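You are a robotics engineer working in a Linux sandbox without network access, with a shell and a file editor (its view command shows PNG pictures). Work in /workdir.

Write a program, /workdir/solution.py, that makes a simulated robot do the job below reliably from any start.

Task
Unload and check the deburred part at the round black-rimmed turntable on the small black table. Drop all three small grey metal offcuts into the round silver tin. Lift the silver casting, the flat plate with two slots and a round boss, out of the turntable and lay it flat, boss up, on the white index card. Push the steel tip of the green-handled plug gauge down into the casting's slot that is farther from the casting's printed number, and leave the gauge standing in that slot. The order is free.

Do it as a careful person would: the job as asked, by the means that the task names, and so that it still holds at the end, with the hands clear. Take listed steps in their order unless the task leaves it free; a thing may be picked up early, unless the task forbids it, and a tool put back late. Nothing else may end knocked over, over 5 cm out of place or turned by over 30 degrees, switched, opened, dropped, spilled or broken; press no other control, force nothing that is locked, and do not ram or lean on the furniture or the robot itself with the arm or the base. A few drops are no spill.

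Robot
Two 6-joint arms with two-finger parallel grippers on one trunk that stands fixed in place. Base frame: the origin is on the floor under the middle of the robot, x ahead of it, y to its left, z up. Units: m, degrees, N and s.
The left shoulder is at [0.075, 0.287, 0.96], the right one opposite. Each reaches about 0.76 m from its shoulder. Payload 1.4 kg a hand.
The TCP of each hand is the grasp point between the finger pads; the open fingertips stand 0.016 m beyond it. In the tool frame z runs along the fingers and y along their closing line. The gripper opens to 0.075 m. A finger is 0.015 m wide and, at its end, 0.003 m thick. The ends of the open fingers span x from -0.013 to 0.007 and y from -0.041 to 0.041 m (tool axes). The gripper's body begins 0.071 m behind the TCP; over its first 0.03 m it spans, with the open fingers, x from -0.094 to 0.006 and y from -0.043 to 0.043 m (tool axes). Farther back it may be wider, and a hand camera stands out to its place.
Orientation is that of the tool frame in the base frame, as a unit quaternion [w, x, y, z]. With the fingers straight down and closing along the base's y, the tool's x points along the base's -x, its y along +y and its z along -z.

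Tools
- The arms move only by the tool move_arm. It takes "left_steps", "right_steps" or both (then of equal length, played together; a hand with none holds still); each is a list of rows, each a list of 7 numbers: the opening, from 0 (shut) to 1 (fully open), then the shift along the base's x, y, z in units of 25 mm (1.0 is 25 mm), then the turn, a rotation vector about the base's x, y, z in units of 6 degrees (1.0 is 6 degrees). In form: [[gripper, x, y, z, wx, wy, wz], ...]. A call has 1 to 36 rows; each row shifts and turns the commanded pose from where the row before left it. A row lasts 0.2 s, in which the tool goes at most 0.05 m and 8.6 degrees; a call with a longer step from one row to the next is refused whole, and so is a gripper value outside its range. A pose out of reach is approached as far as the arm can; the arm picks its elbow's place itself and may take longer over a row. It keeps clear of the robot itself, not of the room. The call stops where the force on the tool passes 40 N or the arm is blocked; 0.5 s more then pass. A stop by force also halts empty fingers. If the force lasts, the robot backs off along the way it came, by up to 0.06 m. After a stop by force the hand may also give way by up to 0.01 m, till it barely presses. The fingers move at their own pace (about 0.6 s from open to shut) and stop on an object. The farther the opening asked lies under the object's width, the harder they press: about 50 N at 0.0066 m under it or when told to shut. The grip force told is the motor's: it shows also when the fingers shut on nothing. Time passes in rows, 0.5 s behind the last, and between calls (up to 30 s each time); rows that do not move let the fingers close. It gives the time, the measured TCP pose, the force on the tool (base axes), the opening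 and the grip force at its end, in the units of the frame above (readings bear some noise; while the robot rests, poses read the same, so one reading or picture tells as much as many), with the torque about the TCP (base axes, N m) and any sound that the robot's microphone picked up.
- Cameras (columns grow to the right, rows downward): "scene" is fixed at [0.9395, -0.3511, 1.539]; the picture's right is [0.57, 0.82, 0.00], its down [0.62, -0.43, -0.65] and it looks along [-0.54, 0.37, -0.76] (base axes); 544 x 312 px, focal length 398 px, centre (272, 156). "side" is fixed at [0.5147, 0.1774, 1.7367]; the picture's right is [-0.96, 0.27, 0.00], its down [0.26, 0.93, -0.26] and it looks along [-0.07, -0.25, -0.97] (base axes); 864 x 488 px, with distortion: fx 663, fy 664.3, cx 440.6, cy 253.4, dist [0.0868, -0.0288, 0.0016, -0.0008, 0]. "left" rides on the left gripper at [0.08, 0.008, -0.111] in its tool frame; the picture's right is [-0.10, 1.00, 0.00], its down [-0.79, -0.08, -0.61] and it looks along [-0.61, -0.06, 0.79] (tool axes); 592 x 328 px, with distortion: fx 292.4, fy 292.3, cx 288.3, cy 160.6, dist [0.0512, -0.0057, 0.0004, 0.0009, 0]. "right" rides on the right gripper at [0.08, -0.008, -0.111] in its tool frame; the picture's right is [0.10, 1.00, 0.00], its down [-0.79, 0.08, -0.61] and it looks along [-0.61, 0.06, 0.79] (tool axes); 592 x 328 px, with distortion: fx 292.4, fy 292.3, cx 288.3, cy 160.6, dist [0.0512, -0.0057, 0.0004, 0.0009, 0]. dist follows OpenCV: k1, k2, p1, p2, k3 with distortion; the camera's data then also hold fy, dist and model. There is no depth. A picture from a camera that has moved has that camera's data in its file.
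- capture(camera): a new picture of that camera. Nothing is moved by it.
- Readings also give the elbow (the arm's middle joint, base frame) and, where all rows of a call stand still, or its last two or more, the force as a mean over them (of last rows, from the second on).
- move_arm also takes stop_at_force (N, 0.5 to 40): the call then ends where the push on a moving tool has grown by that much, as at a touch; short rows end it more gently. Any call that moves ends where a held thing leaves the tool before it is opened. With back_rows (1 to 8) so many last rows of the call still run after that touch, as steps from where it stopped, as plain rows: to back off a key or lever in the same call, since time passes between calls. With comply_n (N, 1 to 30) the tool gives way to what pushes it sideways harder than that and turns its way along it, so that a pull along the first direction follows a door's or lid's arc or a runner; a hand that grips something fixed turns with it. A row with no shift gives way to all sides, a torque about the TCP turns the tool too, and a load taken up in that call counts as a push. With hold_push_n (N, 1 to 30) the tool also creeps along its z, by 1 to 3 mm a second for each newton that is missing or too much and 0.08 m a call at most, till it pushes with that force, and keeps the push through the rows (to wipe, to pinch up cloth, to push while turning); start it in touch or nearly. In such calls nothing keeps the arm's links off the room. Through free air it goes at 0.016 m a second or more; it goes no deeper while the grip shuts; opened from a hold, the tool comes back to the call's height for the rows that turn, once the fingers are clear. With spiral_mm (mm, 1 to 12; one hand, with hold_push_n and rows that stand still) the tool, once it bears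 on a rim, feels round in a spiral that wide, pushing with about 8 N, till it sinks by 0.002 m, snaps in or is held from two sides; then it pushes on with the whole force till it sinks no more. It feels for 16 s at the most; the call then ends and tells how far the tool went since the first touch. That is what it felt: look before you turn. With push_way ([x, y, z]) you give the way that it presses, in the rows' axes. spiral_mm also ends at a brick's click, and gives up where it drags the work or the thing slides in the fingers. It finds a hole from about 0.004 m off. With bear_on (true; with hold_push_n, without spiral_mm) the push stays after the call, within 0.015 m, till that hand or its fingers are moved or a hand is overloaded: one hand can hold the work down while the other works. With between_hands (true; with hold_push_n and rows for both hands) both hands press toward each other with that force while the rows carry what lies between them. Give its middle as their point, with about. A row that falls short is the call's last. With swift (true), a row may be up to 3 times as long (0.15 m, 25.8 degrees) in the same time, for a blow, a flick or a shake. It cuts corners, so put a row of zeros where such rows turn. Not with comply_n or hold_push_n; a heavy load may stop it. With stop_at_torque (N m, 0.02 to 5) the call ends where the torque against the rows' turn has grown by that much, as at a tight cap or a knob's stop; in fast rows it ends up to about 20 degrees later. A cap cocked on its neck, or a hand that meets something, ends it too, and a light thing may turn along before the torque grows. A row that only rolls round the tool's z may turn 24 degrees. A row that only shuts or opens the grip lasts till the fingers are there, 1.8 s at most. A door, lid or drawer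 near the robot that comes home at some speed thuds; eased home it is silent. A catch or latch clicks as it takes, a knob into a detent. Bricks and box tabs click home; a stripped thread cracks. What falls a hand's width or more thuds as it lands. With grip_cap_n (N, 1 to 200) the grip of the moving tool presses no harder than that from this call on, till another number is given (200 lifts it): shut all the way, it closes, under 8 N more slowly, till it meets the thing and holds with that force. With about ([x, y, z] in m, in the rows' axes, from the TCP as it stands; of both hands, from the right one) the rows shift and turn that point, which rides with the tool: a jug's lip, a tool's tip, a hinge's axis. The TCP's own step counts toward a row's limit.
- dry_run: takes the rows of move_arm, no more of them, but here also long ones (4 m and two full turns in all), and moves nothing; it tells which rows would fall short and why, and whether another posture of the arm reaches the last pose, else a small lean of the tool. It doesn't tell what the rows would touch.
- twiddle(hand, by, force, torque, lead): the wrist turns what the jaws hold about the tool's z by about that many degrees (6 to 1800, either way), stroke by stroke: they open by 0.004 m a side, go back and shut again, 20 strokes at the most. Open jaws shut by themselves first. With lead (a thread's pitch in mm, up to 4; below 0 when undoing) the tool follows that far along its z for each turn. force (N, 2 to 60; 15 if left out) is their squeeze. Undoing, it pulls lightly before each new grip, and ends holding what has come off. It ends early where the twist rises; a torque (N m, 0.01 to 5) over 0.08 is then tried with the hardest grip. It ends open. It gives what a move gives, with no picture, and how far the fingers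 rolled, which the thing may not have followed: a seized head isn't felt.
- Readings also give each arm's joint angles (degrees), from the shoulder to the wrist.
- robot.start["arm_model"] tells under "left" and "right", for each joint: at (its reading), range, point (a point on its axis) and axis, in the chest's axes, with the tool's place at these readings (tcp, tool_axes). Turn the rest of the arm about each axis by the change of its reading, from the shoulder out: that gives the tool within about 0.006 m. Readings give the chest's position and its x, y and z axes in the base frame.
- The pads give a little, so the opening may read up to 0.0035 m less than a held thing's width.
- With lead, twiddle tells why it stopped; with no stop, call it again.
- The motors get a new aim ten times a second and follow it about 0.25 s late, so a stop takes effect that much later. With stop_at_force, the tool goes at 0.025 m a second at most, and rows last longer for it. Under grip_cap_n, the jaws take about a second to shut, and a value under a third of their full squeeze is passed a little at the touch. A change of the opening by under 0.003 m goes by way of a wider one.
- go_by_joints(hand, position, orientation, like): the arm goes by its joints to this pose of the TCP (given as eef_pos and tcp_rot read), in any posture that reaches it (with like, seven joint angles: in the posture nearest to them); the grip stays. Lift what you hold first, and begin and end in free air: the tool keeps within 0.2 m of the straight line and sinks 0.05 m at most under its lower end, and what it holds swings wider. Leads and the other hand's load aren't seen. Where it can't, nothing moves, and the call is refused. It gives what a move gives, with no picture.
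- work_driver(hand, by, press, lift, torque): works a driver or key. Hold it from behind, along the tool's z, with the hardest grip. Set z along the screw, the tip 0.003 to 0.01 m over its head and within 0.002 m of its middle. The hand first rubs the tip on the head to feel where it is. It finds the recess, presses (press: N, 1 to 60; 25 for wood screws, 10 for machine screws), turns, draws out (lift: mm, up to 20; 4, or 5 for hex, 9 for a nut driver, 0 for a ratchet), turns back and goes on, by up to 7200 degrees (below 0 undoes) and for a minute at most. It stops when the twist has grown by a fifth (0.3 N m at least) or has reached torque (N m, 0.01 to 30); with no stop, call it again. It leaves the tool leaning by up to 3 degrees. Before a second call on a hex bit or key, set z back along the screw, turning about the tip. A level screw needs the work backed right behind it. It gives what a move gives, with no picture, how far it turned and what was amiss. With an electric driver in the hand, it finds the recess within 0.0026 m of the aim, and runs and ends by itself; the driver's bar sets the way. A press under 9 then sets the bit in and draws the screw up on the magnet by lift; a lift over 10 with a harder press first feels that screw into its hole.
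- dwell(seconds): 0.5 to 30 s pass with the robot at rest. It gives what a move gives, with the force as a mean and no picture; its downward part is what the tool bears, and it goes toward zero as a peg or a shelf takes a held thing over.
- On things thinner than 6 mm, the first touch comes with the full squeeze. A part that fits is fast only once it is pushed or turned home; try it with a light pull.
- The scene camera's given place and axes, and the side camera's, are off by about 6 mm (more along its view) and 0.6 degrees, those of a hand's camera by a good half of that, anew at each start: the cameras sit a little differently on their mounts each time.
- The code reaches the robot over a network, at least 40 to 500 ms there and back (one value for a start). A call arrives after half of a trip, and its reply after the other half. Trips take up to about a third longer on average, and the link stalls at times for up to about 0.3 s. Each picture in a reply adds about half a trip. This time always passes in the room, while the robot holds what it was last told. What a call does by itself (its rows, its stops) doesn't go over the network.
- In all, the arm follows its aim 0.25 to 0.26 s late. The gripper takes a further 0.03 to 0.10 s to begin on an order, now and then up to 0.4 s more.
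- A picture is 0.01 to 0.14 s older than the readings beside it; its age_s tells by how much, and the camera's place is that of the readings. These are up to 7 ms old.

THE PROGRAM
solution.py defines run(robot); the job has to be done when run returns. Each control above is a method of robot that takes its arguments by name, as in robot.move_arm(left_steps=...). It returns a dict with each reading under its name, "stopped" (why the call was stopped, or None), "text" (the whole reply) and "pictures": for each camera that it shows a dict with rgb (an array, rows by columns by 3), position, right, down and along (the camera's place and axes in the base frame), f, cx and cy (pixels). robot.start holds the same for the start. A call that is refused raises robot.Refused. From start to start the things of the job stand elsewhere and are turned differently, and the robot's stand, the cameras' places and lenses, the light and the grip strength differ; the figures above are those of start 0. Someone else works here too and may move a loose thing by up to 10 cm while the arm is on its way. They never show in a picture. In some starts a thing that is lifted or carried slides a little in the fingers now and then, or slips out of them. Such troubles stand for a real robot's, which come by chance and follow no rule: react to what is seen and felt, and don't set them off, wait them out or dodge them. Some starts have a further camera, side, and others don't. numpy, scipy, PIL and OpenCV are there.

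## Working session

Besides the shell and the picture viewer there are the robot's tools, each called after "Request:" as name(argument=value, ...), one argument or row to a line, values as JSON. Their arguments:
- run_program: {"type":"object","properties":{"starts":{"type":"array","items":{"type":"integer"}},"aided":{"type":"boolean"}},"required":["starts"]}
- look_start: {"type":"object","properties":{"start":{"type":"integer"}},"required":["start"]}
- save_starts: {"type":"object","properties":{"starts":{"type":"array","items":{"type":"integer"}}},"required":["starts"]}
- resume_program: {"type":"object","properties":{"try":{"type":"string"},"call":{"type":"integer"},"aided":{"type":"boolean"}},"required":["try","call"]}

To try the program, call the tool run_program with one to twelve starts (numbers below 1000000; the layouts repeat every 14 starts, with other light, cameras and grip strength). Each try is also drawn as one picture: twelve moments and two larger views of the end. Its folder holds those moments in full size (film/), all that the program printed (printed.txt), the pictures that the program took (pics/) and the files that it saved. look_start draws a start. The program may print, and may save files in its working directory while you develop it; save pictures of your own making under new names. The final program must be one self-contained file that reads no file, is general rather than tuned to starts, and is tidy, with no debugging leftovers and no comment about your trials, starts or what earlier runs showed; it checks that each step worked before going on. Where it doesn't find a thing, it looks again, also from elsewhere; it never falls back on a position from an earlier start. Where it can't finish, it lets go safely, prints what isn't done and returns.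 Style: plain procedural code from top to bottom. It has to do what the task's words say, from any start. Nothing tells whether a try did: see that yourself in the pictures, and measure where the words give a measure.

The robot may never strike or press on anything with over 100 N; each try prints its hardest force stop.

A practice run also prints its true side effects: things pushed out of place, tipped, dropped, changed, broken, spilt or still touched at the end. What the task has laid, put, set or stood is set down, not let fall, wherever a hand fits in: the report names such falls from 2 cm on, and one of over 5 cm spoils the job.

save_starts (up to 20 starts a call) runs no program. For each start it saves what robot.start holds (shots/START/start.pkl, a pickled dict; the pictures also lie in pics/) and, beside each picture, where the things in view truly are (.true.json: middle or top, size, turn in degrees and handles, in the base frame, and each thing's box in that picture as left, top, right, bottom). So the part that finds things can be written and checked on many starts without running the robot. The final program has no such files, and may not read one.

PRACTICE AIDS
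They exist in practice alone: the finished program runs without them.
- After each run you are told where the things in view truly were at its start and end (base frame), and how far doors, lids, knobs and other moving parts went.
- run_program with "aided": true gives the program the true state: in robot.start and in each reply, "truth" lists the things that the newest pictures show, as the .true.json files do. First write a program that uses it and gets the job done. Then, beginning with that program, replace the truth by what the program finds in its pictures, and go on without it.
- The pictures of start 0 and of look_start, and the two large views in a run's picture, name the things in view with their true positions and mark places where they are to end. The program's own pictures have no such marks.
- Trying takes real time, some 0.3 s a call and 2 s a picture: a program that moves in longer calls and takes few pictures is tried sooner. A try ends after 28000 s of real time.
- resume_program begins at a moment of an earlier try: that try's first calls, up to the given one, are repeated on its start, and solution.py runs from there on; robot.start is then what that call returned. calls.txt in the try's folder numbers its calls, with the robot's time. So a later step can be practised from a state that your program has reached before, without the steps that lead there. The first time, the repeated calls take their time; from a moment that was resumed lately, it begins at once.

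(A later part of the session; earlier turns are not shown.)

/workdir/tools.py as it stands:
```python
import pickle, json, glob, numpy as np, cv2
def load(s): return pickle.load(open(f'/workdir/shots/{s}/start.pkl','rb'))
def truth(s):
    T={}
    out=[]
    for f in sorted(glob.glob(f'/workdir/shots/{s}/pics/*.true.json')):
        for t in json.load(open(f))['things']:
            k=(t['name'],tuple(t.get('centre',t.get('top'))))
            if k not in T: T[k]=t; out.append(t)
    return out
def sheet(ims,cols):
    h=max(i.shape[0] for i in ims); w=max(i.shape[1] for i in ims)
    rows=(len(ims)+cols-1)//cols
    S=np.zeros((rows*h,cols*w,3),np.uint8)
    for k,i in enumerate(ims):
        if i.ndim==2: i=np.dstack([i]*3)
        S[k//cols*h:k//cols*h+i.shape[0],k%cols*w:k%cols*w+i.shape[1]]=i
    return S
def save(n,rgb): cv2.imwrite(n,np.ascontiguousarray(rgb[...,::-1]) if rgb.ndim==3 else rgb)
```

```bash
cd /workdir; D=$(ls -d runs/* | tail -1); ls $D/pics | grep png | tr '\n' ' '; python3 -c "
from tools import *
L=pickle.load(open('$D/log.pkl','rb'))
ims=[]
for l in L:
    if l.get('cam') in('left','right'):
        a=l['r']['pictures'][l['cam']]['rgb'].copy(); cv2.putText(a,l['tag'],(5,20),0,.7,(255,255,0),2); ims.append(a)
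save('v/a.png',sheet(ims,3))
"
```

```text
000_left.png 000_right.png 000_scene.png 000_side.png 002_right.png 005_right.png 007_right.png 009_right.png 012_right.png 013_side.png 014_scene.png 016_right.png 017_side.png 018_scene.png 020_right.png 023_right.png 025_right.png 028_right.png 030_right.png 033_left.png 035_left.png 037_left.png 040_left.png 041_side.png 042_scene.png 044_left.png 046_left.png 
```

View /workdir/v/a.png

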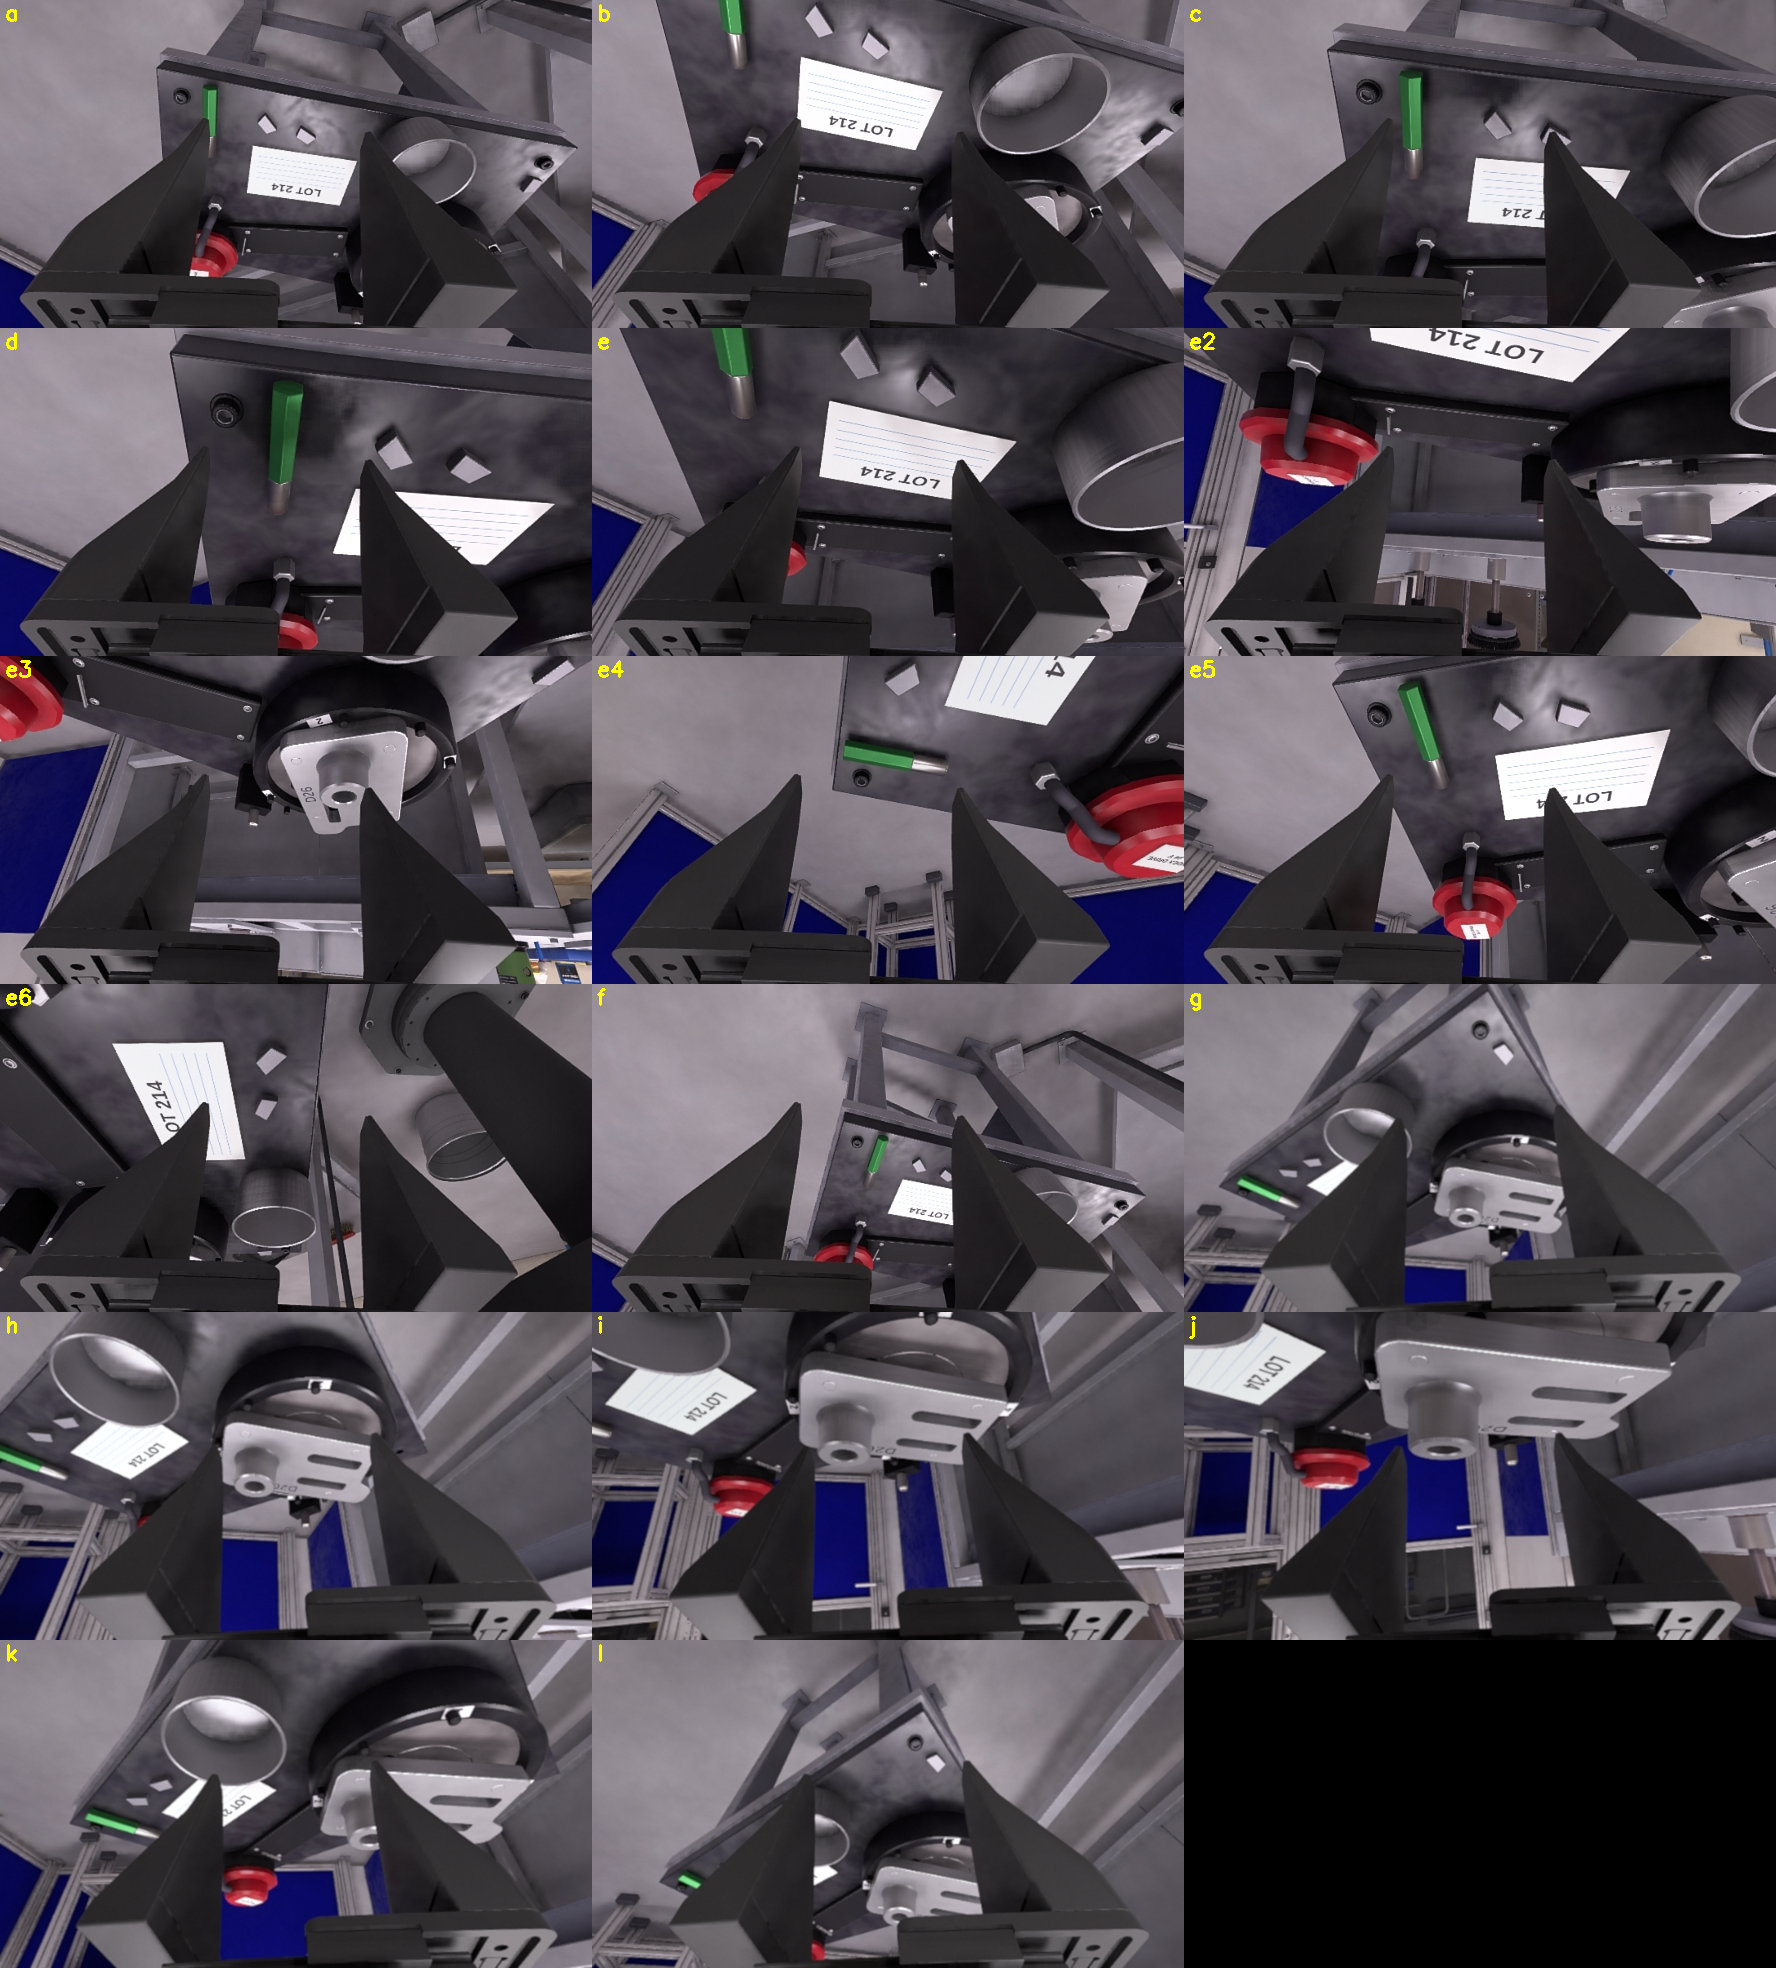

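```bash
cd /workdir; python3 -c "
from tools import *
P='runs/003_start0/pics/'
r=lambda n:cv2.imread(P+n+'.png')[...,::-1]
up=lambda a,k:cv2.resize(a,None,fx=k,fy=k,interpolation=cv2.INTER_CUBIC)
g=lambda a:(255*(a/255.)**.6).astype(np.uint8)
save('v/a.png',sheet([g(up(r('014_scene')[20:312,60:360],2.2)),g(up(r('018_scene')[20:312,60:360],2.2)),g(up(r('017_side')[0:320,240:570],2)),g(up(r('042_scene')[0:300,190:490],2.2))],2))
"
```

```text
(no output)
```

View /workdir/v/a.png

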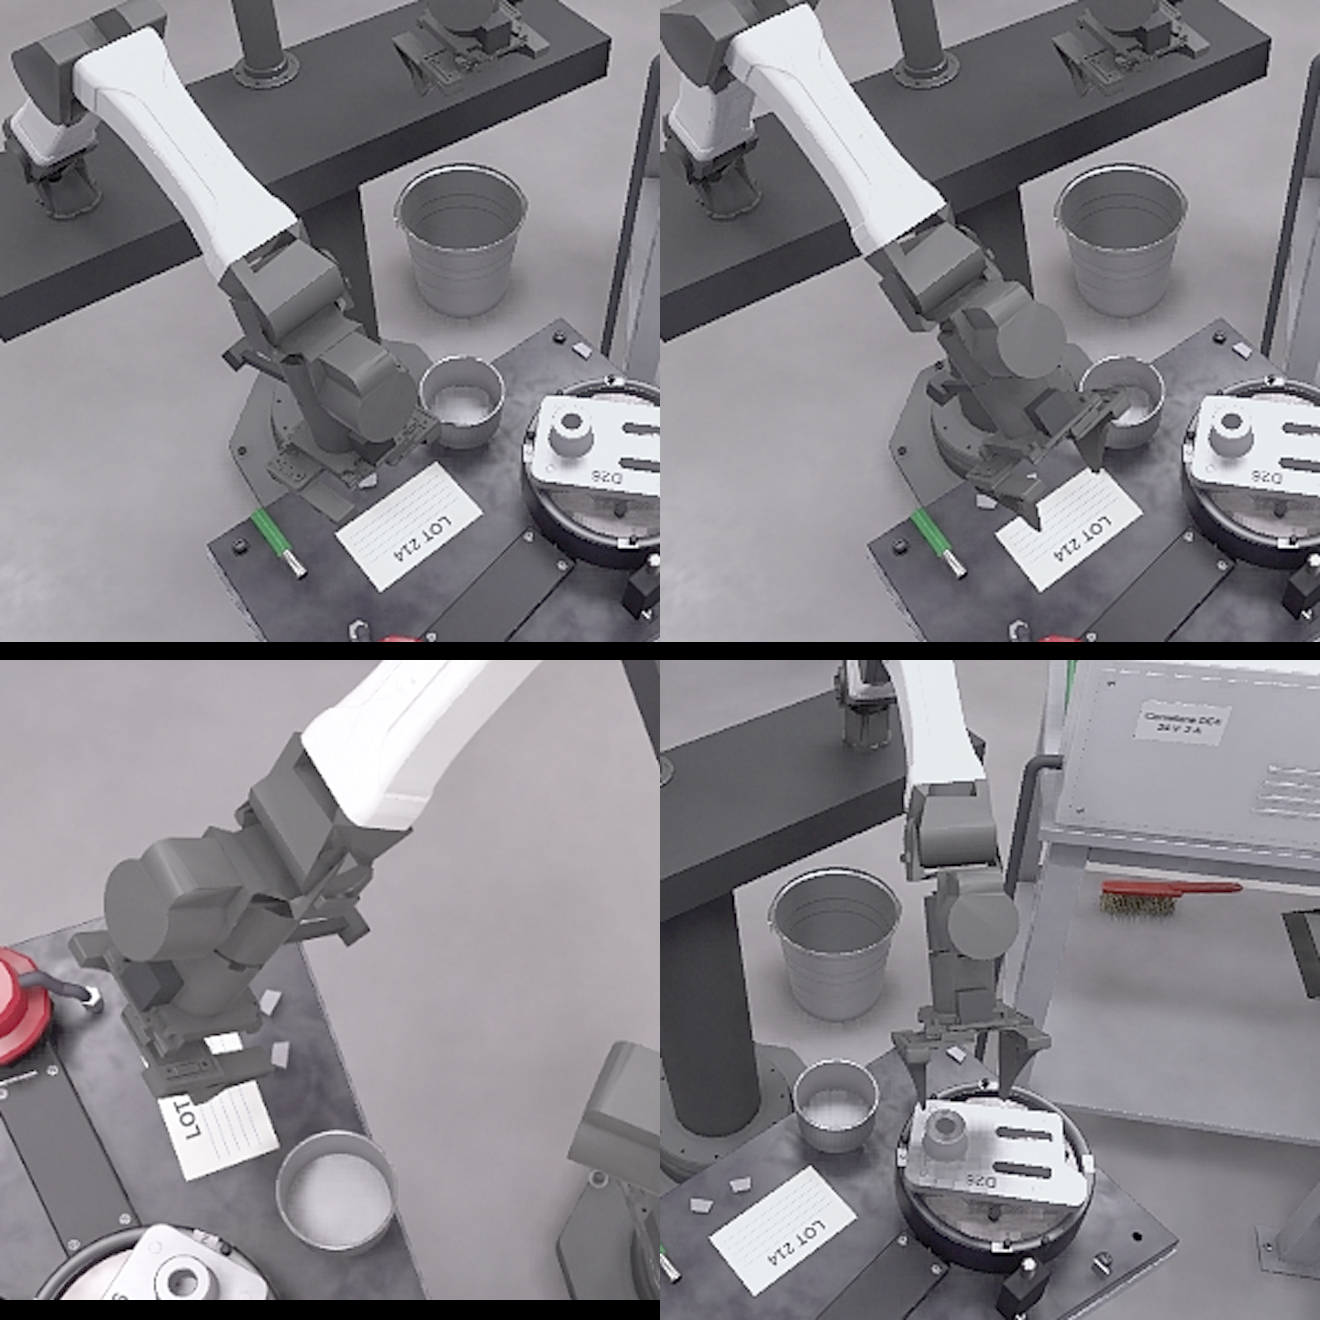

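```bash
cd /workdir; cat >> tools.py <<'E'
from scipy.spatial.transform import Rotation as Rot
class Cam:
    def __init__(s,p):
        R=np.array([p['right'],p['down'],p['along']],float).T
        u,_,vt=np.linalg.svd(R); s.R=u@vt; s.p=np.array(p['position'],float)
        s.f=np.array([p['f'],p.get('fy',p['f'])]); s.c=np.array([p['cx'],p['cy']]); s.k=np.array(p.get('dist',np.zeros(5)),float); s.rgb=p.get('rgb')
    def proj(s,X):
        Y=(np.asarray(X,float)-s.p)@s.R; z=np.maximum(Y[...,2],1e-3); x=Y[...,0]/z; y=Y[...,1]/z
        r=np.minimum(x*x+y*y,3); k=s.k; g=1+k[0]*r+k[1]*r*r+k[4]*r**3
        return np.stack([x*g+2*k[2]*x*y+k[3]*(r+2*x*x),y*g+k[2]*(r+2*y*y)+2*k[3]*x*y],-1)*s.f+s.c-OFF
    def ray(s,uv):
        K=np.array([[s.f[0],0,s.c[0]-OFF],[0,s.f[1],s.c[1]-OFF],[0,0,1]])
        n=cv2.undistortPoints(np.array(uv,float).reshape(-1,1,2),K,s.k).reshape(-1,2)
        d=np.c_[n,np.ones(len(n))]@s.R.T; return d/np.linalg.norm(d,axis=1)[:,None]
    def hit(s,uv,z):
        d=s.ray(uv); return s.p+d*((z-s.p[2])/d[:,2])[:,None]
OFF=0.5
def ortho(cam,o,ex,ey,nx,ny,res):
    u,v=np.meshgrid(np.arange(nx),np.arange(ny))
    X=np.array(o)+u[...,None]*res*np.array(ex)+v[...,None]*res*np.array(ey)
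    m=cam.proj(X).astype(np.float32)
    return cv2.remap(cam.rgb,m[...,0],m[...,1],cv2.INTER_CUBIC)
def up(a,k): return cv2.resize(a,None,fx=k,fy=k,interpolation=cv2.INTER_CUBIC)
def gam(a,g=.6): return (255*(a/255.)**g).astype(np.uint8)
def rd(path):
    p=json.load(open(path+'.json')); p['rgb']=cv2.imread(path+'.png')[...,::-1].copy(); return p
E
python3 -c "
from tools import *
c=Cam(load(0)['pictures']['side'])
res=.0005
# image: right = -y, up = +x
a=gam(ortho(c,[0.84,0.22,0.74],[0,-1,0],[-1,0,0],1200,860,res))
for x in np.arange(.45,.84,.05):
    v=int(round((0.84-x)/res)); a[v,::3]=(255,255,0); cv2.putText(a,'%.2f'%x,(0,v-2),0,.45,(255,255,0))
for y in np.arange(-.35,.21,.05):
    u=int(round((0.22-y)/res)); a[::3,u]=(255,255,0); cv2.putText(a,'%.2f'%y,(u+2,12),0,.45,(255,255,0))
save('v/a.png',a)
"
```

```text
(no output)
```

View /workdir/v/a.png

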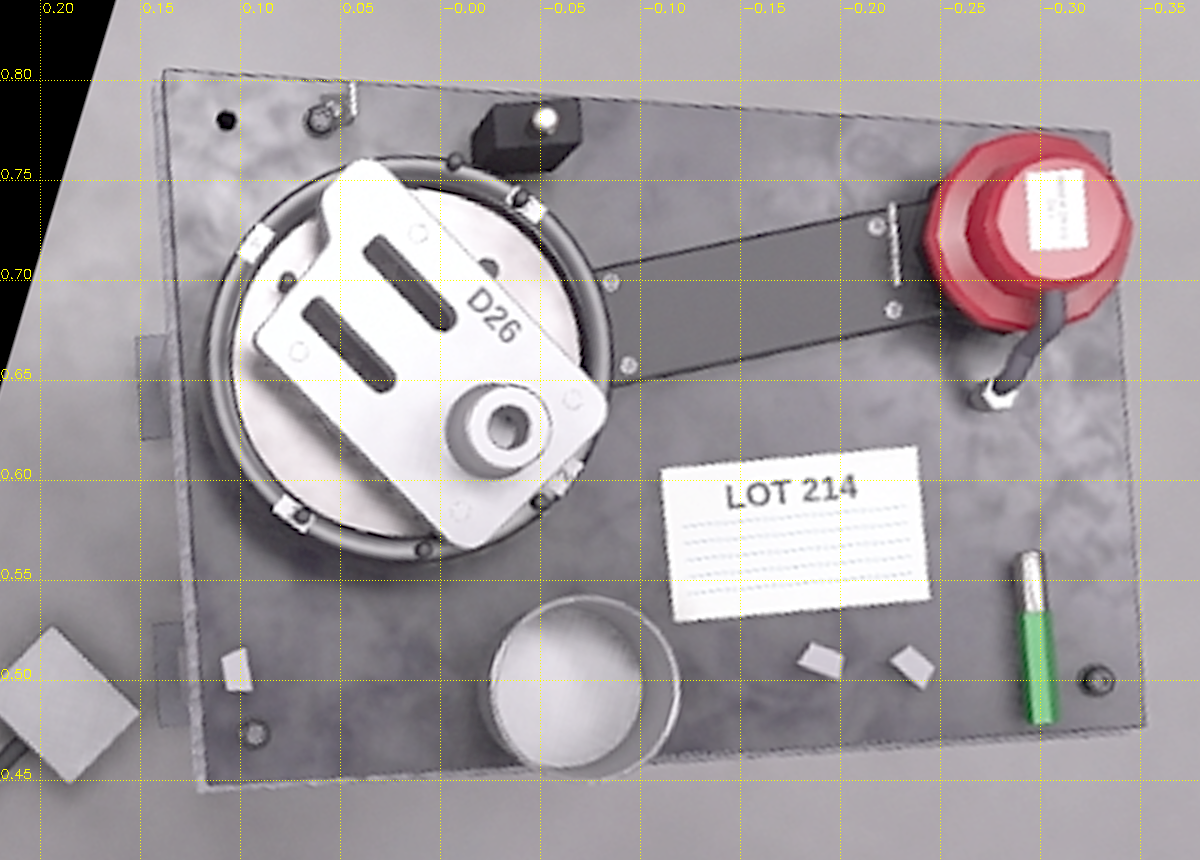

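```bash
cd /workdir; python3 -c "
from tools import *
c=Cam(load(0)['pictures']['side'])
c.p=c.p+[0.002,0.007,0]
res=.00025
ex=np.array([-.7071,-.7071,0]); ey=np.array([.7071,-.7071,0])
o=np.array([0.654,0.03,0.812])
a=ortho(c,o-0.1*ex+0.07*ey,ex,-ey,800,560,res)
for x in np.arange(-.1,.1,.02):
    u=int(round((x+.1)/res)); a[::4,u]=(255,0,0); cv2.putText(a,'%d'%round(x*1000),(u+2,12),0,.45,(255,255,0))
for y in np.arange(-.06,.07,.02):
    v=int(round((.07-y)/res)); a[v,::4]=(255,0,0); cv2.putText(a,'%d'%round(y*1000),(0,v-2),0,.45,(255,255,0))
P='runs/003_start0/pics/'
save('v/a.png',sheet([a,gam(up(rd(P+'040_left')['rgb'][0:200,170:500],2.5),.8),gam(up(rd(P+'023_right')['rgb'][60:170,230:390],5),.8),gam(up(rd(P+'016_right')['rgb'][60:240,340:592],3.2),.7)],2))
"
```

```text
(no output)
```

View /workdir/v/a.png

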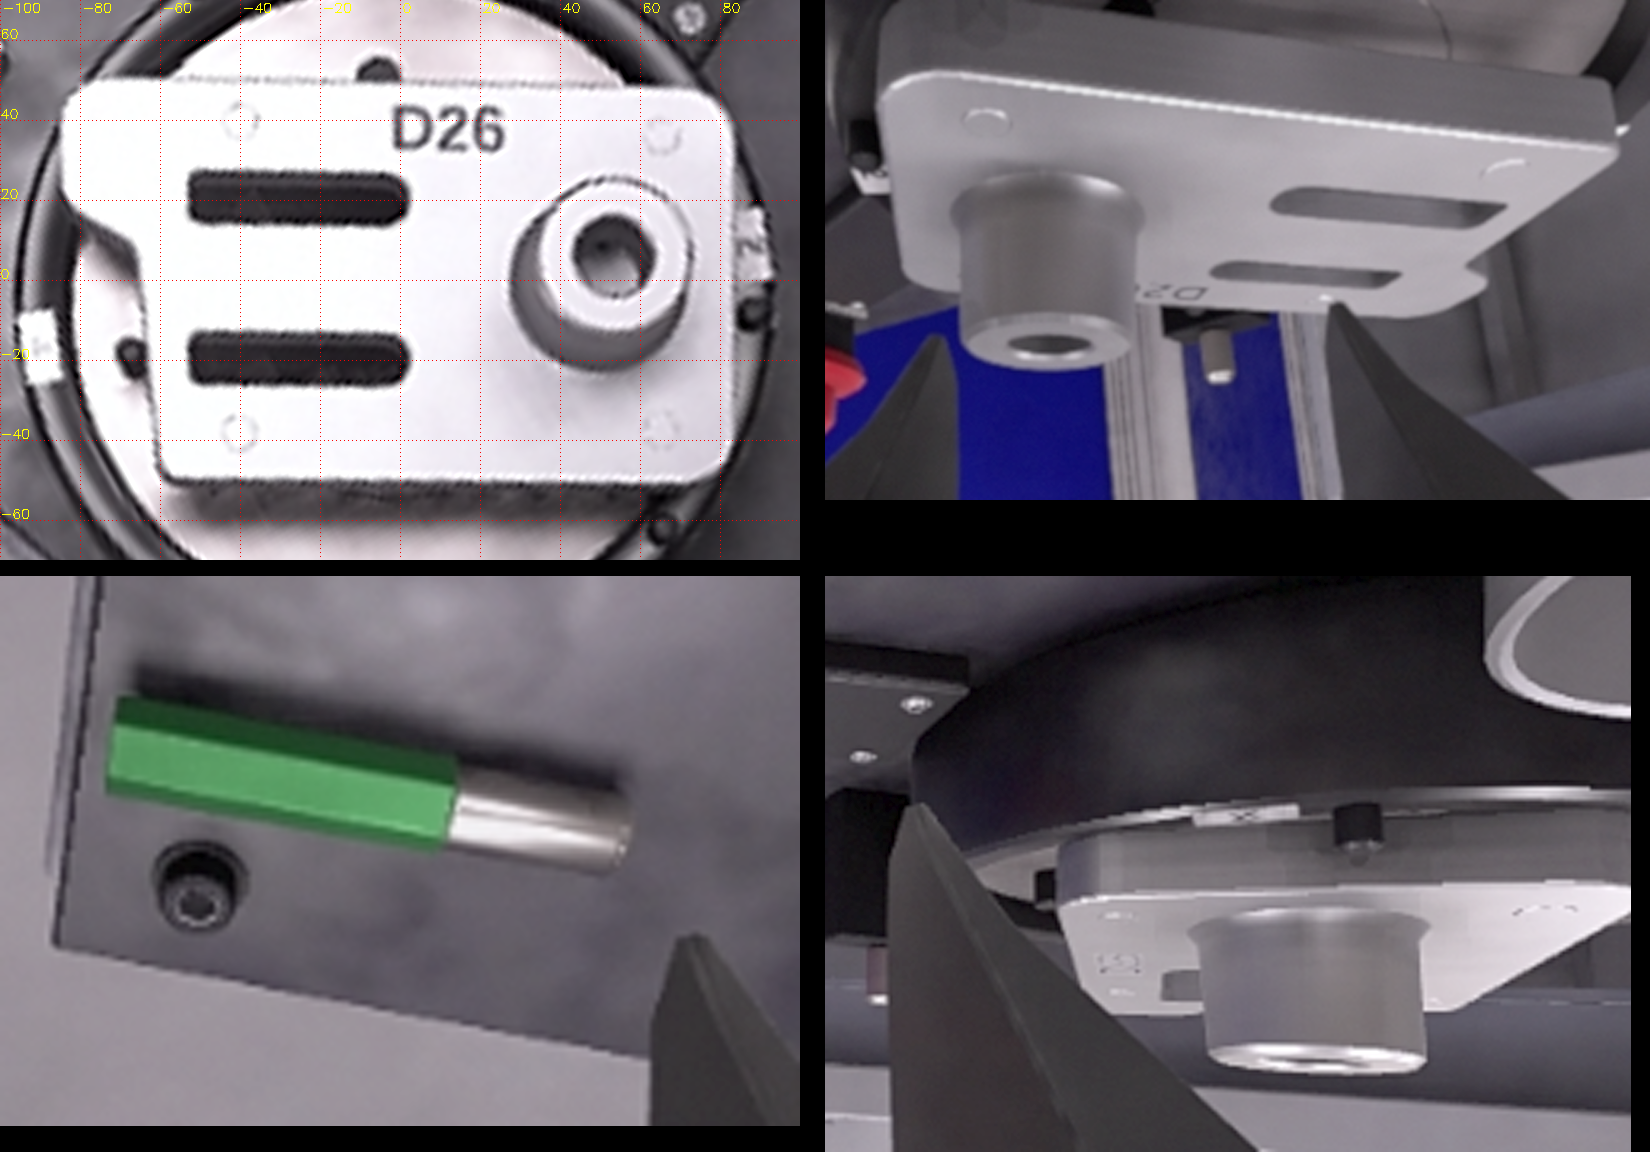

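```bash
cd /workdir; cat > eng.py <<'E'
import numpy as np, cv2
from scipy.spatial import ConvexHull
from scipy.spatial.transform import Rotation as Rot
UP=np.array([0,0,1.])
def unit(v): return v/np.maximum(np.linalg.norm(v,axis=-1,keepdims=True),1e-12)
def circle(x,y,r,n=36,a0=0):
    a=np.radians(a0)+np.arange(n)*2*np.pi/n; return np.c_[x+r*np.cos(a),y+r*np.sin(a)]
def rounded(corners,n=5):
    c=np.array(corners,float); out=[]
    for i,(x,y,r) in enumerate(c):
        p=c[i,:2]; u=unit(c[i-1,:2]-p); v=unit(c[(i+1)%len(c),:2]-p); h=np.arccos(u@v)/2
        m=p+unit(u+v)*r/np.sin(h); a=p+u*r/np.tan(h)-m; b=p+v*r/np.tan(h)-m
        a0=np.arctan2(a[1],a[0]); d=np.arctan2(a[0]*b[1]-a[1]*b[0],a@b)
        t=a0+d*np.linspace(0,1,n); out+=list(m+r*np.c_[np.cos(t),np.sin(t)])
    return np.array(out)
def lift(o,z): return np.c_[np.array(o,float),np.full(len(o),z)]
def mark(o,z,sign=0):
    A=lift(o,z); B=np.roll(A,-1,0); n=np.tile(UP,(len(A),1))
    return dict(edges=np.c_[A,B,n,n,np.ones(len(A)),np.full(len(A),sign)],hull=None)
def block(o,z0,z1,top=None,foot=True,sign=0,solid=True):
    L=lift(o,z0); H=lift(o if top is None else top,z1); Ln,Hn=np.roll(L,-1,0),np.roll(H,-1,0)
    N=unit(np.cross(Ln-L,H-L)); k=len(L); u=np.tile(UP,(k,1)); one=np.ones(k); Np=np.roll(N,1,0)
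    e=[np.c_[H,Hn,N,u,one,sign*one],np.c_[L,H,N,Np,(N*Np).sum(1)<.8,0*one]]
    if foot: e.append(np.c_[L,Ln,N,-u,one,0*one])
    return dict(edges=np.vstack(e),hull=np.r_[L,H] if solid else None)
def hull_planes(P):
    e=ConvexHull(P).equations; return e[np.unique(np.round(e,3),axis=0,return_index=True)[1]]
def shape(*parts,planes=True):
    E=np.vstack([p['edges'] for p in parts]); E[:,:6]*=1e-3
    H=[p['hull']*1e-3 for p in parts if p['hull'] is not None]
    return dict(edges=E,hulls=H,solids=[hull_planes(h) for h in H] if planes else [])
def pose(p=(0,0,0),R=np.eye(3)):
    T=np.eye(4); T[:3,:3]=R; T[:3,3]=p; return T
def flat(x,y,z,yaw): return pose((x,y,z),Rot.from_euler('z',yaw,degrees=True).as_matrix())
def apply(T,X): return np.asarray(X)@T[:3,:3].T+T[:3,3]
def nudge(T,d,about=None):
    c=T[:3,3] if about is None else about; r=Rot.from_rotvec(d[3:]).as_matrix()
    return pose(c+r@(T[:3,3]-c)+d[:3],r@T[:3,:3])
def gap(T,T0,about=None):
    c=T0[:3,3] if about is None else about; D=T@np.linalg.inv(T0)
    return np.r_[apply(D,c)-c,Rot.from_matrix(D[:3,:3]).as_rotvec()]
def make_view(p):
    u,_,vt=np.linalg.svd(np.array([p['right'],p['down'],p['along']],float).T)
    K=np.array([[p['f'],0,p['cx']-.5],[0,p.get('fy',p['f']),p['cy']-.5],[0,0,1]]); rgb=np.ascontiguousarray(p['rgb'])
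    if 'dist' in p:
        m=cv2.initUndistortRectifyMap(K,np.array(p['dist'],float),None,K,rgb.shape[1::-1],cv2.CV_32FC1)
        rgb=cv2.remap(rgb,*m,cv2.INTER_CUBIC,borderMode=cv2.BORDER_REPLICATE)
        valid=(m[0]>2)&(m[0]<rgb.shape[1]-3)&(m[1]>2)&(m[1]<rgb.shape[0]-3)
    else:
        valid=np.zeros(rgb.shape[:2],bool); valid[3:-3,3:-3]=True
    T=pose(p['position'],u@vt)
    tone=cv2.GaussianBlur(np.sqrt(rgb.astype(np.float32)+8),(0,0),.6)
    return dict(rgb=rgb,K=K,T=T,T0=T,valid=valid,tone=tone)
def project(v,X,T=None):
    T=v['T'] if T is None else T
    Y=(np.asarray(X)-T[:3,3])@T[:3,:3]; z=np.maximum(Y[...,2:],1e-3)
    return Y[...,:2]/z*v['K'][[0,1],[0,1]]+v['K'][:2,2]
def rays(v,uv):
    uv=np.atleast_2d(uv); return unit(np.c_[(uv-v['K'][:2,2])/v['K'][[0,1],[0,1]],np.ones(len(uv))]@v['T'][:3,:3].T)
def hit(v,uv,z):
    d=rays(v,uv); p=v['T'][:3,3]; return p+d*((z-p[2])/d[:,2])[:,None]
def hidden(X,eye,things,shrink=.0012):
    out=np.zeros(len(X),bool)
    for t in things:
        Ti=np.linalg.inv(t['T']); Y=apply(Ti,X); e=apply(Ti,eye)
        for s in t['shape']['solids']:
            a=Y@s[:,:3].T+s[:,3]+shrink; b=s[:,:3]@e+s[:,3]+shrink; d=b-a
            k=-a/np.where(np.abs(d)<1e-12,1e-12,d)
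            out|=np.maximum(np.where(d<0,k,0).max(1),0)<np.minimum(np.where(d>=0,k,1).min(1),1)
    return out
def samples(v,thing,things,step=5):
    E=thing['shape']['edges']; T=thing['T']; eye=v['T'][:3,3]; e=apply(np.linalg.inv(T),eye)
    to=unit(e-(E[:,:3]+E[:,3:6])/2); f1=(to*E[:,6:9]).sum(1)>0; f2=(to*E[:,9:12]).sum(1)>0
    idx=np.flatnonzero(np.where(E[:,12]>0,f1|f2,f1^f2))
    L=np.linalg.norm(E[idx,3:6]-E[idx,:3],axis=1)
    cum=np.r_[0,np.cumsum(L)]; s=np.arange(.0004,cum[-1],.0008); j=np.searchsorted(cum,s)-1; fr=(s-cum[j])/L[j]; j=idx[j]
    D=E[j,3:6]-E[j,:3]; X=apply(T,E[j,:3]+fr[:,None]*D); D=unit(D)@T[:3,:3].T
    uv=project(v,X); t=project(v,X+D*.0008)-uv; ln=np.linalg.norm(t,axis=1)
    h,w=v['valid'].shape; k=(uv[:,0]>0)&(uv[:,0]<w-1)&(uv[:,1]>0)&(uv[:,1]<h-1)&((X-eye)@v['T'][:3,2]>.02)
    k[k]=v['valid'][uv[k,1].round().astype(int),uv[k,0].round().astype(int)]
    k&=np.diff(np.floor(np.cumsum(ln*k)/step),prepend=0)>0
    k[k]=~hidden(X[k],eye,things)
    t=unit(t[k]); return dict(X=X[k],uv=uv[k],n=np.c_[t[:,1],-t[:,0]],j=j[k],fr=fr[k],sign=E[j[k],13])
def profile(v,s,reach):
    o=np.arange(-reach-1,reach+1.01,.5); t=np.c_[-s['n'][:,1],s['n'][:,0]]; P=0
    for a in (-1.5,0,1.5):
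        m=(s['uv'][:,None]+o[None,:,None]*s['n'][:,None]+a*t[:,None]).astype(np.float32)
        P=P+cv2.remap(v['tone'],m[...,0],m[...,1],cv2.INTER_LINEAR,borderMode=cv2.BORDER_REPLICATE)/3
    d=P[:,2:]-P[:,:-2]; g=np.sqrt((d*d).mean(2))
    g=np.where(d.mean(2)*s['sign'][:,None]<0,0,g)
    m=m[:,1:-1]; g=g*cv2.remap(v['valid'].astype(np.uint8),m[...,0],m[...,1],cv2.INTER_NEAREST)
    return o[1:-1],g
def match(v,s,sigma):
    o,g=profile(v,s,np.ceil(2.5*sigma+1)); a,b,c=g[:,:-2],g[:,1:-1],g[:,2:]
    at=o[1:-1]+.25*(a-c)/np.minimum(a-2*b+c,-1e-6)
    q=np.where((b>a)&(b>=c),b*b/(b*b+.25**2)*b**.3,0)*np.exp(-.5*np.minimum((at/sigma)**2,50))
    k=q.argmax(1); i=np.arange(len(k)); w=q[i,k]**2/(q.sum(1)+.05)
    return np.where(w>0,at[i,k],0),w
def slope(v,s):
    T=v['T']; Y=(s['X']-T[:3,3])@T[:3,:3]; f=v['K'][[0,1],[0,1]]; a=s['n']*f/Y[:,2:]
    return np.c_[a,-(a*Y[:,:2]).sum(1)/Y[:,2]]@T[:3,:3].T
def fit(views,things,sigmas,noise=1.0):
    """views: T,T0,pivot,sd(6 or None); things: T,T0,sd (6 or None)"""
    free=[x for x in views+things if x.get('sd') is not None]; n=6*len(free); at={id(x):6*i for i,x in enumerate(free)}
    for sg in sigmas:
        H=np.zeros((n,n)); b=np.zeros(n); tot=0
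        for v in views:
            for t in things:
                if not len(t['shape']['edges']) or (id(v) not in at and id(t) not in at): continue
                s=samples(v,t,things)
                if not len(s['X']): continue
                r,w=match(v,s,sg); tot+=w.sum(); g=slope(v,s); J=np.zeros((len(r),n))
                if id(v) in at: J[:,at[id(v)]:at[id(v)]+6]=-np.c_[g,np.cross(s['X']-v['pivot'],g)]
                if id(t) in at: J[:,at[id(t)]:at[id(t)]+6]=np.c_[g,np.cross(s['X']-t['T'][:3,3],g)]
                w=w/(noise**2+(sg/2)**2); H+=J.T@(J*w[:,None]); b+=J.T@(w*r)
        for x in free:
            i=at[id(x)]; W=1/np.array(x['sd'])**2; H[i:i+6,i:i+6]+=np.diag(W); b[i:i+6]-=W*gap(x['T'],x['T0'],x.get('pivot'))
        d=np.linalg.solve(H,b)
        for x in free: x['T']=nudge(x['T'],d[at[id(x)]:at[id(x)]+6],x.get('pivot'))
    return tot
def gradients(v,blur):
    key=('grad',blur)
    if key not in v:
        gx=cv2.Sobel(v['tone'],cv2.CV_32F,1,0)/8; gy=cv2.Sobel(v['tone'],cv2.CV_32F,0,1)/8
        xx,yy,xy=(gx*gx).mean(2),(gy*gy).mean(2),(gx*gy).mean(2)
        G=np.dstack([xx-yy,2*xy])/(xx+yy+.25**2)[...,None]*v['valid'][...,None]
        v[key]=cv2.GaussianBlur(G,(0,0),blur)*np.hypot(1,blur*.8)
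    return v[key]
def agreement(v,uv,n,blur):
    m=uv.astype(np.float32); G=cv2.remap(gradients(v,blur),m[...,0],m[...,1],cv2.INTER_LINEAR)
    return G[...,0]*(n[...,0]**2-n[...,1]**2)+G[...,1]*2*n[...,0]*n[...,1]
def seek(v,things,span=8,step=1.25,keep=4):
    S=[samples(v,t,things,8) for t in things if len(t['shape']['edges'])]; X=np.vstack([s['X'] for s in S]); n=np.vstack([s['n'] for s in S])
    a=np.radians(np.arange(-span,span+.01,step)); W=np.stack(np.meshgrid(a,a,a),-1).reshape(-1,3); W=W[np.linalg.norm(W,axis=1)<np.radians(span)]
    Y=(X-v['pivot'])@Rot.from_rotvec(W).as_matrix()+v['pivot']
    sc=agreement(v,project(v,Y),n,3).sum(1); out=[]
    for _ in range(keep):
        k=sc.argmax(); out.append(nudge(v['T'],np.r_[0,0,0,W[k]],v['pivot'])); sc[np.linalg.norm(W-W[k],axis=1)<np.radians(2.5)]=-1e9
    return out
def score(v,things,which=None):
    S=[samples(v,t,things) for t in (which or things) if len(t['shape']['edges'])]
    a=np.concatenate([agreement(v,s['uv'][None],s['n'][None],.7)[0] for s in S if len(s['uv'])]+[[]]); return a.sum(),len(a)
def overlay(v,things,k=2,g=.7):
    a=cv2.resize((255*(v['rgb']/255.)**g).astype(np.uint8),None,fx=k,fy=k,interpolation=cv2.INTER_CUBIC)
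    a[cv2.resize(v['valid'].astype(np.uint8),None,fx=k,fy=k,interpolation=0)==0,2]=120
    for t in things:
        if not len(t['shape']['edges']): continue
        for u in samples(v,t,things,3)['uv']:
            u=((u+.5)*k-.5).round().astype(int); a[u[1]:u[1]+1+(k>2),u[0]:u[0]+1+(k>2)]=(255,255,0) if t.get('name')=='table' else (255,0,0)
    return a
E
cat > models.py <<'E'
from eng import *
P0=dict(
 t0x=-206,t0y=95,t1x=-177,t1y=-375,t2x=120,t2y=-358,t3x=151,t3y=115,th=12,
 gx=28,gy=-100,ga=-78,gw=29,gh=14,gl0=5,gl1=160,
 tr=92,tz=46,
 mx=62,my=-262,mr=46,mz0=55,mz1=65,mr2=31,mz2=90,
 b0x=-154,b0y=-350,b1x=-181,b1y=75,br=6.5,bh=8,
 lx=-14,ly=-295,lr=9,lh=18,
 sx=112,sy=-58,sw=14,sl=16,sh=50,sa=0,
 cx1=84,cy1=50,cr=13,cxa=-85,cya=19,cxb=-67,cyb=9,cxc=-60,cr2=5,ch=16,cr3=10,
 bx=48,by=0,bra=20.5,brb=19.5,bh2=46,bri=10,
 s0=-53,s1=3,sy0=20,sw0=7,sr0=3,
 nr0=42,nr1=45,nh=50,nri=43,
 pr=6.2,pl=30,
 oa=11.5,ob=7,oc=7,od=7)
def rect(x,y,a,l0,l1,w):
    a=np.radians(a); u=np.array([np.cos(a),np.sin(a)]); v=np.array([-u[1],u[0]]); c=np.array([x,y])
    return np.array([c+l0*u-w*v,c+l1*u-w*v,c+l1*u+w*v,c+l0*u+w*v])
def build(P,planes=True):
    class p: pass
    p.__dict__ and [setattr(p,k,v) for k,v in P.items()]
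    S={}
    S['table']=shape(block([(p.t0x,p.t0y),(p.t1x,p.t1y),(p.t2x,p.t2y),(p.t3x,p.t3y)],-p.th,0),
      block(rect(p.gx,p.gy,p.ga,-p.gl0,p.gl1,p.gw),0,p.gh),
      block(circle(0,0,p.tr),0,p.tz),
      block(circle(p.mx,p.my,p.mr),p.mz0,p.mz1),block(circle(p.mx,p.my,p.mr2),p.mz1,p.mz2,foot=False),
      dict(edges=np.zeros((0,14)),hull=np.r_[lift(circle(p.mx,p.my,40,12),0),lift(circle(p.mx,p.my,40,12),p.mz0)]),
      block(circle(p.b0x,p.b0y,p.br,16),0,p.bh),block(circle(p.b1x,p.b1y,p.br,16),0,p.bh),
      block(circle(p.lx,p.ly,p.lr,16),0,p.lh),
      block(rect(p.sx,p.sy,p.sa,-p.sw,p.sw,p.sl),0,p.sh),planes=planes)
    out=rounded([(p.cx1,-p.cy1,p.cr),(p.cx1,p.cy1,p.cr),(p.cxa,p.cy1,p.cr3),(p.cxa,p.cya,p.cr3),(p.cxb,p.cyb,3),(p.cxc,-p.cy1,p.cr2)])
    slot=lambda y:rounded([(p.s0,y-p.sw0,p.sr0),(p.s1,y-p.sw0,p.sw0-.1),(p.s1,y+p.sw0,p.sw0-.1),(p.s0,y+p.sw0,p.sr0)])
    core=rounded([(p.cx1,-p.cy1,p.cr),(p.cx1,p.cy1,p.cr),(p.cxb-4,p.cy1,3),(p.cxc,-p.cy1,p.cr2)],3)
    S['casting']=shape(block(out,0,p.ch,solid=False),dict(edges=np.zeros((0,14)),hull=np.r_[lift(core,0),lift(core,p.ch)]),
      mark(slot(p.sy0),p.ch,-1),mark(slot(-p.sy0),p.ch,-1),
      block(circle(p.bx,p.by,p.bra),p.ch+3,p.bh2,top=circle(p.bx,p.by,p.brb),foot=False),mark(circle(p.bx,p.by,p.bri),p.bh2,-1),planes=planes)
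    S['card']=shape(mark(rect(0,0,0,-63.5,63.5,38),2,1),planes=planes)
    S['tin']=shape(block(circle(0,0,p.nr0),0,p.nh,top=circle(0,0,p.nr1)),mark(circle(0,0,p.nri),p.nh),planes=planes)
    S['gauge']=shape(block(circle(0,0,p.pr,24),-42.5,p.pl-42.5),block(circle(0,0,8.08,6),p.pl-42.5,42.5),planes=planes)
    S['offcut']=shape(block([(-p.oa,-7),(p.oa,-7),(p.oc,7),(-p.od,7)],0,8),planes=planes)
    return S
E
cat > data.py <<'E'
from models import *
from tools import load,truth,sheet,save,up,gam,rd
import pickle,json,glob
def tcp(r,h):
    w,x,y,z=r[h+'_tcp_rot']; return pose(r[h+'_eef_pos'],Rot.from_quat([x,y,z,w]).as_matrix())
def finger_mask(v,tool,width):
    m=np.zeros(v['valid'].shape,np.uint8); h=width*500
    for s in (1,-1):
        P=[(x,s*(h+y),z) for x,y,z in [(-4,-1,17),(4,-1,17),(-4,4,17),(4,4,17),(9,-1,-5),(-14,-1,-5),(7,8,-5),(8,-1,-68),(8,30,-62),(-50,-1,-60),(-50,30,-60),(6,22,-45)]]
        uv=project(v,apply(tool,np.array(P)*1e-3),v['T0']); cv2.fillConvexPoly(m,cv2.convexHull(uv.round().astype(np.int32)),1)
    m[262:]=1
    v['valid']&=cv2.dilate(m,np.ones((5,5),np.uint8))==0
def true_things(tr,S):
    out=[]
    for t in tr:
        n=t['name']; c=t.get('centre')
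        if n=='finished casting':
            out.append(dict(name='table',T=flat(c[0]+.0015,c[1]+.0005,.74,0)))
            T=flat(*c,t['yaw'])@pose((0,0,-.023)); out.append(dict(name='casting',T=T))
        if n=='index card': out.append(dict(name='card',T=flat(c[0],c[1],.74,t['yaw'])))
        if n=='offcut tin': out.append(dict(name='tin',T=flat(c[0],c[1],.74,0)))
        if n=='sprue offcut': out.append(dict(name='offcut',T=flat(c[0],c[1],.74,t['yaw'])))
        if n=='plug gauge': out.append(dict(name='gauge',T=flat(*c,t['yaw'])@pose(R=Rot.from_euler('x',90,degrees=True).as_matrix())))
    for t in out: t['shape']=S[t['name']]; t['T0']=t['T']
    return out
def log_views(path):
    L=pickle.load(open(path+'/log.pkl','rb')); V=[]; last=None
    for l in L:
        if 'cam' not in l: last=l['r']; continue
        c=l['cam']; v=make_view(l['r']['pictures'][c]); v['tag']=l['tag']; v['cam']=c; v['r']=last
        if c in('left','right'):
            v['tool']=tcp(last,c); v['pivot']=v['tool'][:3,3]; finger_mask(v,v['tool'],last[c+'_gripper_width']); v['sd']=[.005]*3+[.06]*3
        else: v['pivot']=v['T'][:3,3].copy(); v['sd']=[.006]*3+[.01]*3
        V.append(v)
    return V
def register(v,things):
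    best=None; T00=v['T']
    for T in seek(v,things):
        v['T']=T; fit([v],things,[6,5,4,3,2,1.5]); s=score(v,things)
        if best is None or s[0]>best[0][0]: best=(s,v['T'])
    v['T']=best[1]; return best[0]
E
cat > t1.py <<'E'
from data import *
import time
np.set_printoptions(precision=1,suppress=True)
S=build(P0); th=true_things(truth(0),S); V=log_views('runs/003_start0'); ims=[]
for v in V:
    if v['cam'] in('left','right'):
        t=time.time(); s=register(v,th); g=gap(v['T'],v['T0'],v['pivot']); print(v['tag'],v['cam'],np.round(s),g[:3]*1e3,np.degrees(g[3:]),'tool',np.degrees(g[3:])@v['tool'][:3,:3],round(time.time()-t,2))
        if v['tag'] in('a','b','e2','e3','h','j'): ims.append(overlay(v,th,1.5))
save('v/a.png',sheet(ims,2))
E
python3 t1.py
```

```text
a right [314. 571.] [ 0.5 -2.7 -6.5] [-0.7  0.8 -0.8] tool [0.5 0.9 0.8] 2.06
b right [462. 774.] [ 3.1 -3.9 -6.3] [-0.8  2.2 -0.9] tool [0.4 2.4 0.8] 2.49
c right [326. 539.] [ 2.3  0.5 -5.5] [-0.7  2.  -0.6] tool [0.5 2.1 0.6] 1.94
d right [281. 514.] [ 2.   1.1 -6. ] [-0.6  2.  -0.5] tool [0.5 2.  0.4] 2.8
e right [363. 652.] [ 2.9 -3.2 -8.3] [-0.8  2.4 -0.6] tool [0.3 2.5 0.5] 1.95
e2 right [186. 596.] [ 5.1 -6.3  0.1] [-3.8  2.7  1.6] tool [ 1.   3.6 -3.2] 2.0
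e3 right [251. 588.] [ 6.4 -1.7 -3.8] [-2.4  2.5  0.1] tool [ 0.9  3.3 -0.7] 2.45
e4 right [182. 349.] [-1.  -4.5 -4.8] [-0.4  0.9  0.9] tool [ 0.8 -0.2 -1. ] 1.41
e5 right [328. 618.] [ 2.  -5.2 -6.9] [-0.   1.7 -0.5] tool [0.4 1.7 0.5] 1.76
e6 right [252. 397.] [-0.1 -0.5 -7.8] [-0.6  2.7 -0.6] tool [-2.6  0.6  1.1] 1.71
f right [232. 342.] [ 4.6  3.4 -3.5] [ 0.1  2.5 -0.3] tool [-0.8  2.4  0.3] 1.54
g left [383. 674.] [ 1.9  4.7 -0.8] [ 2.1  4.  -1. ] tool [-0.1  4.6  1. ] 1.93
h left [481. 738.] [ 1.8  3.6 -6.5] [ 2.2  3.8 -1.2] tool [0.1 4.3 1.3] 1.87
i left [223. 578.] [ 0.3  4.3 -6.7] [ 3.6  1.6 -1.4] tool [-1.5  3.   2.6] 1.68
j left [121. 506.] [ 1.7  4.8 -1.6] [ 5.7  1.4 -2.2] tool [-1.6  3.8  4.7] 1.51
k left [424. 799.] [ 4.5  9.1 -6.7] [ 2.6  4.1 -0.9] tool [0.5 4.9 0.8] 2.05
l left [195. 331.] [-0.1  3.6  0.4] [ 2.2  3.5 -0.5] tool [-0.4  4.1  0.6] 1.79
```

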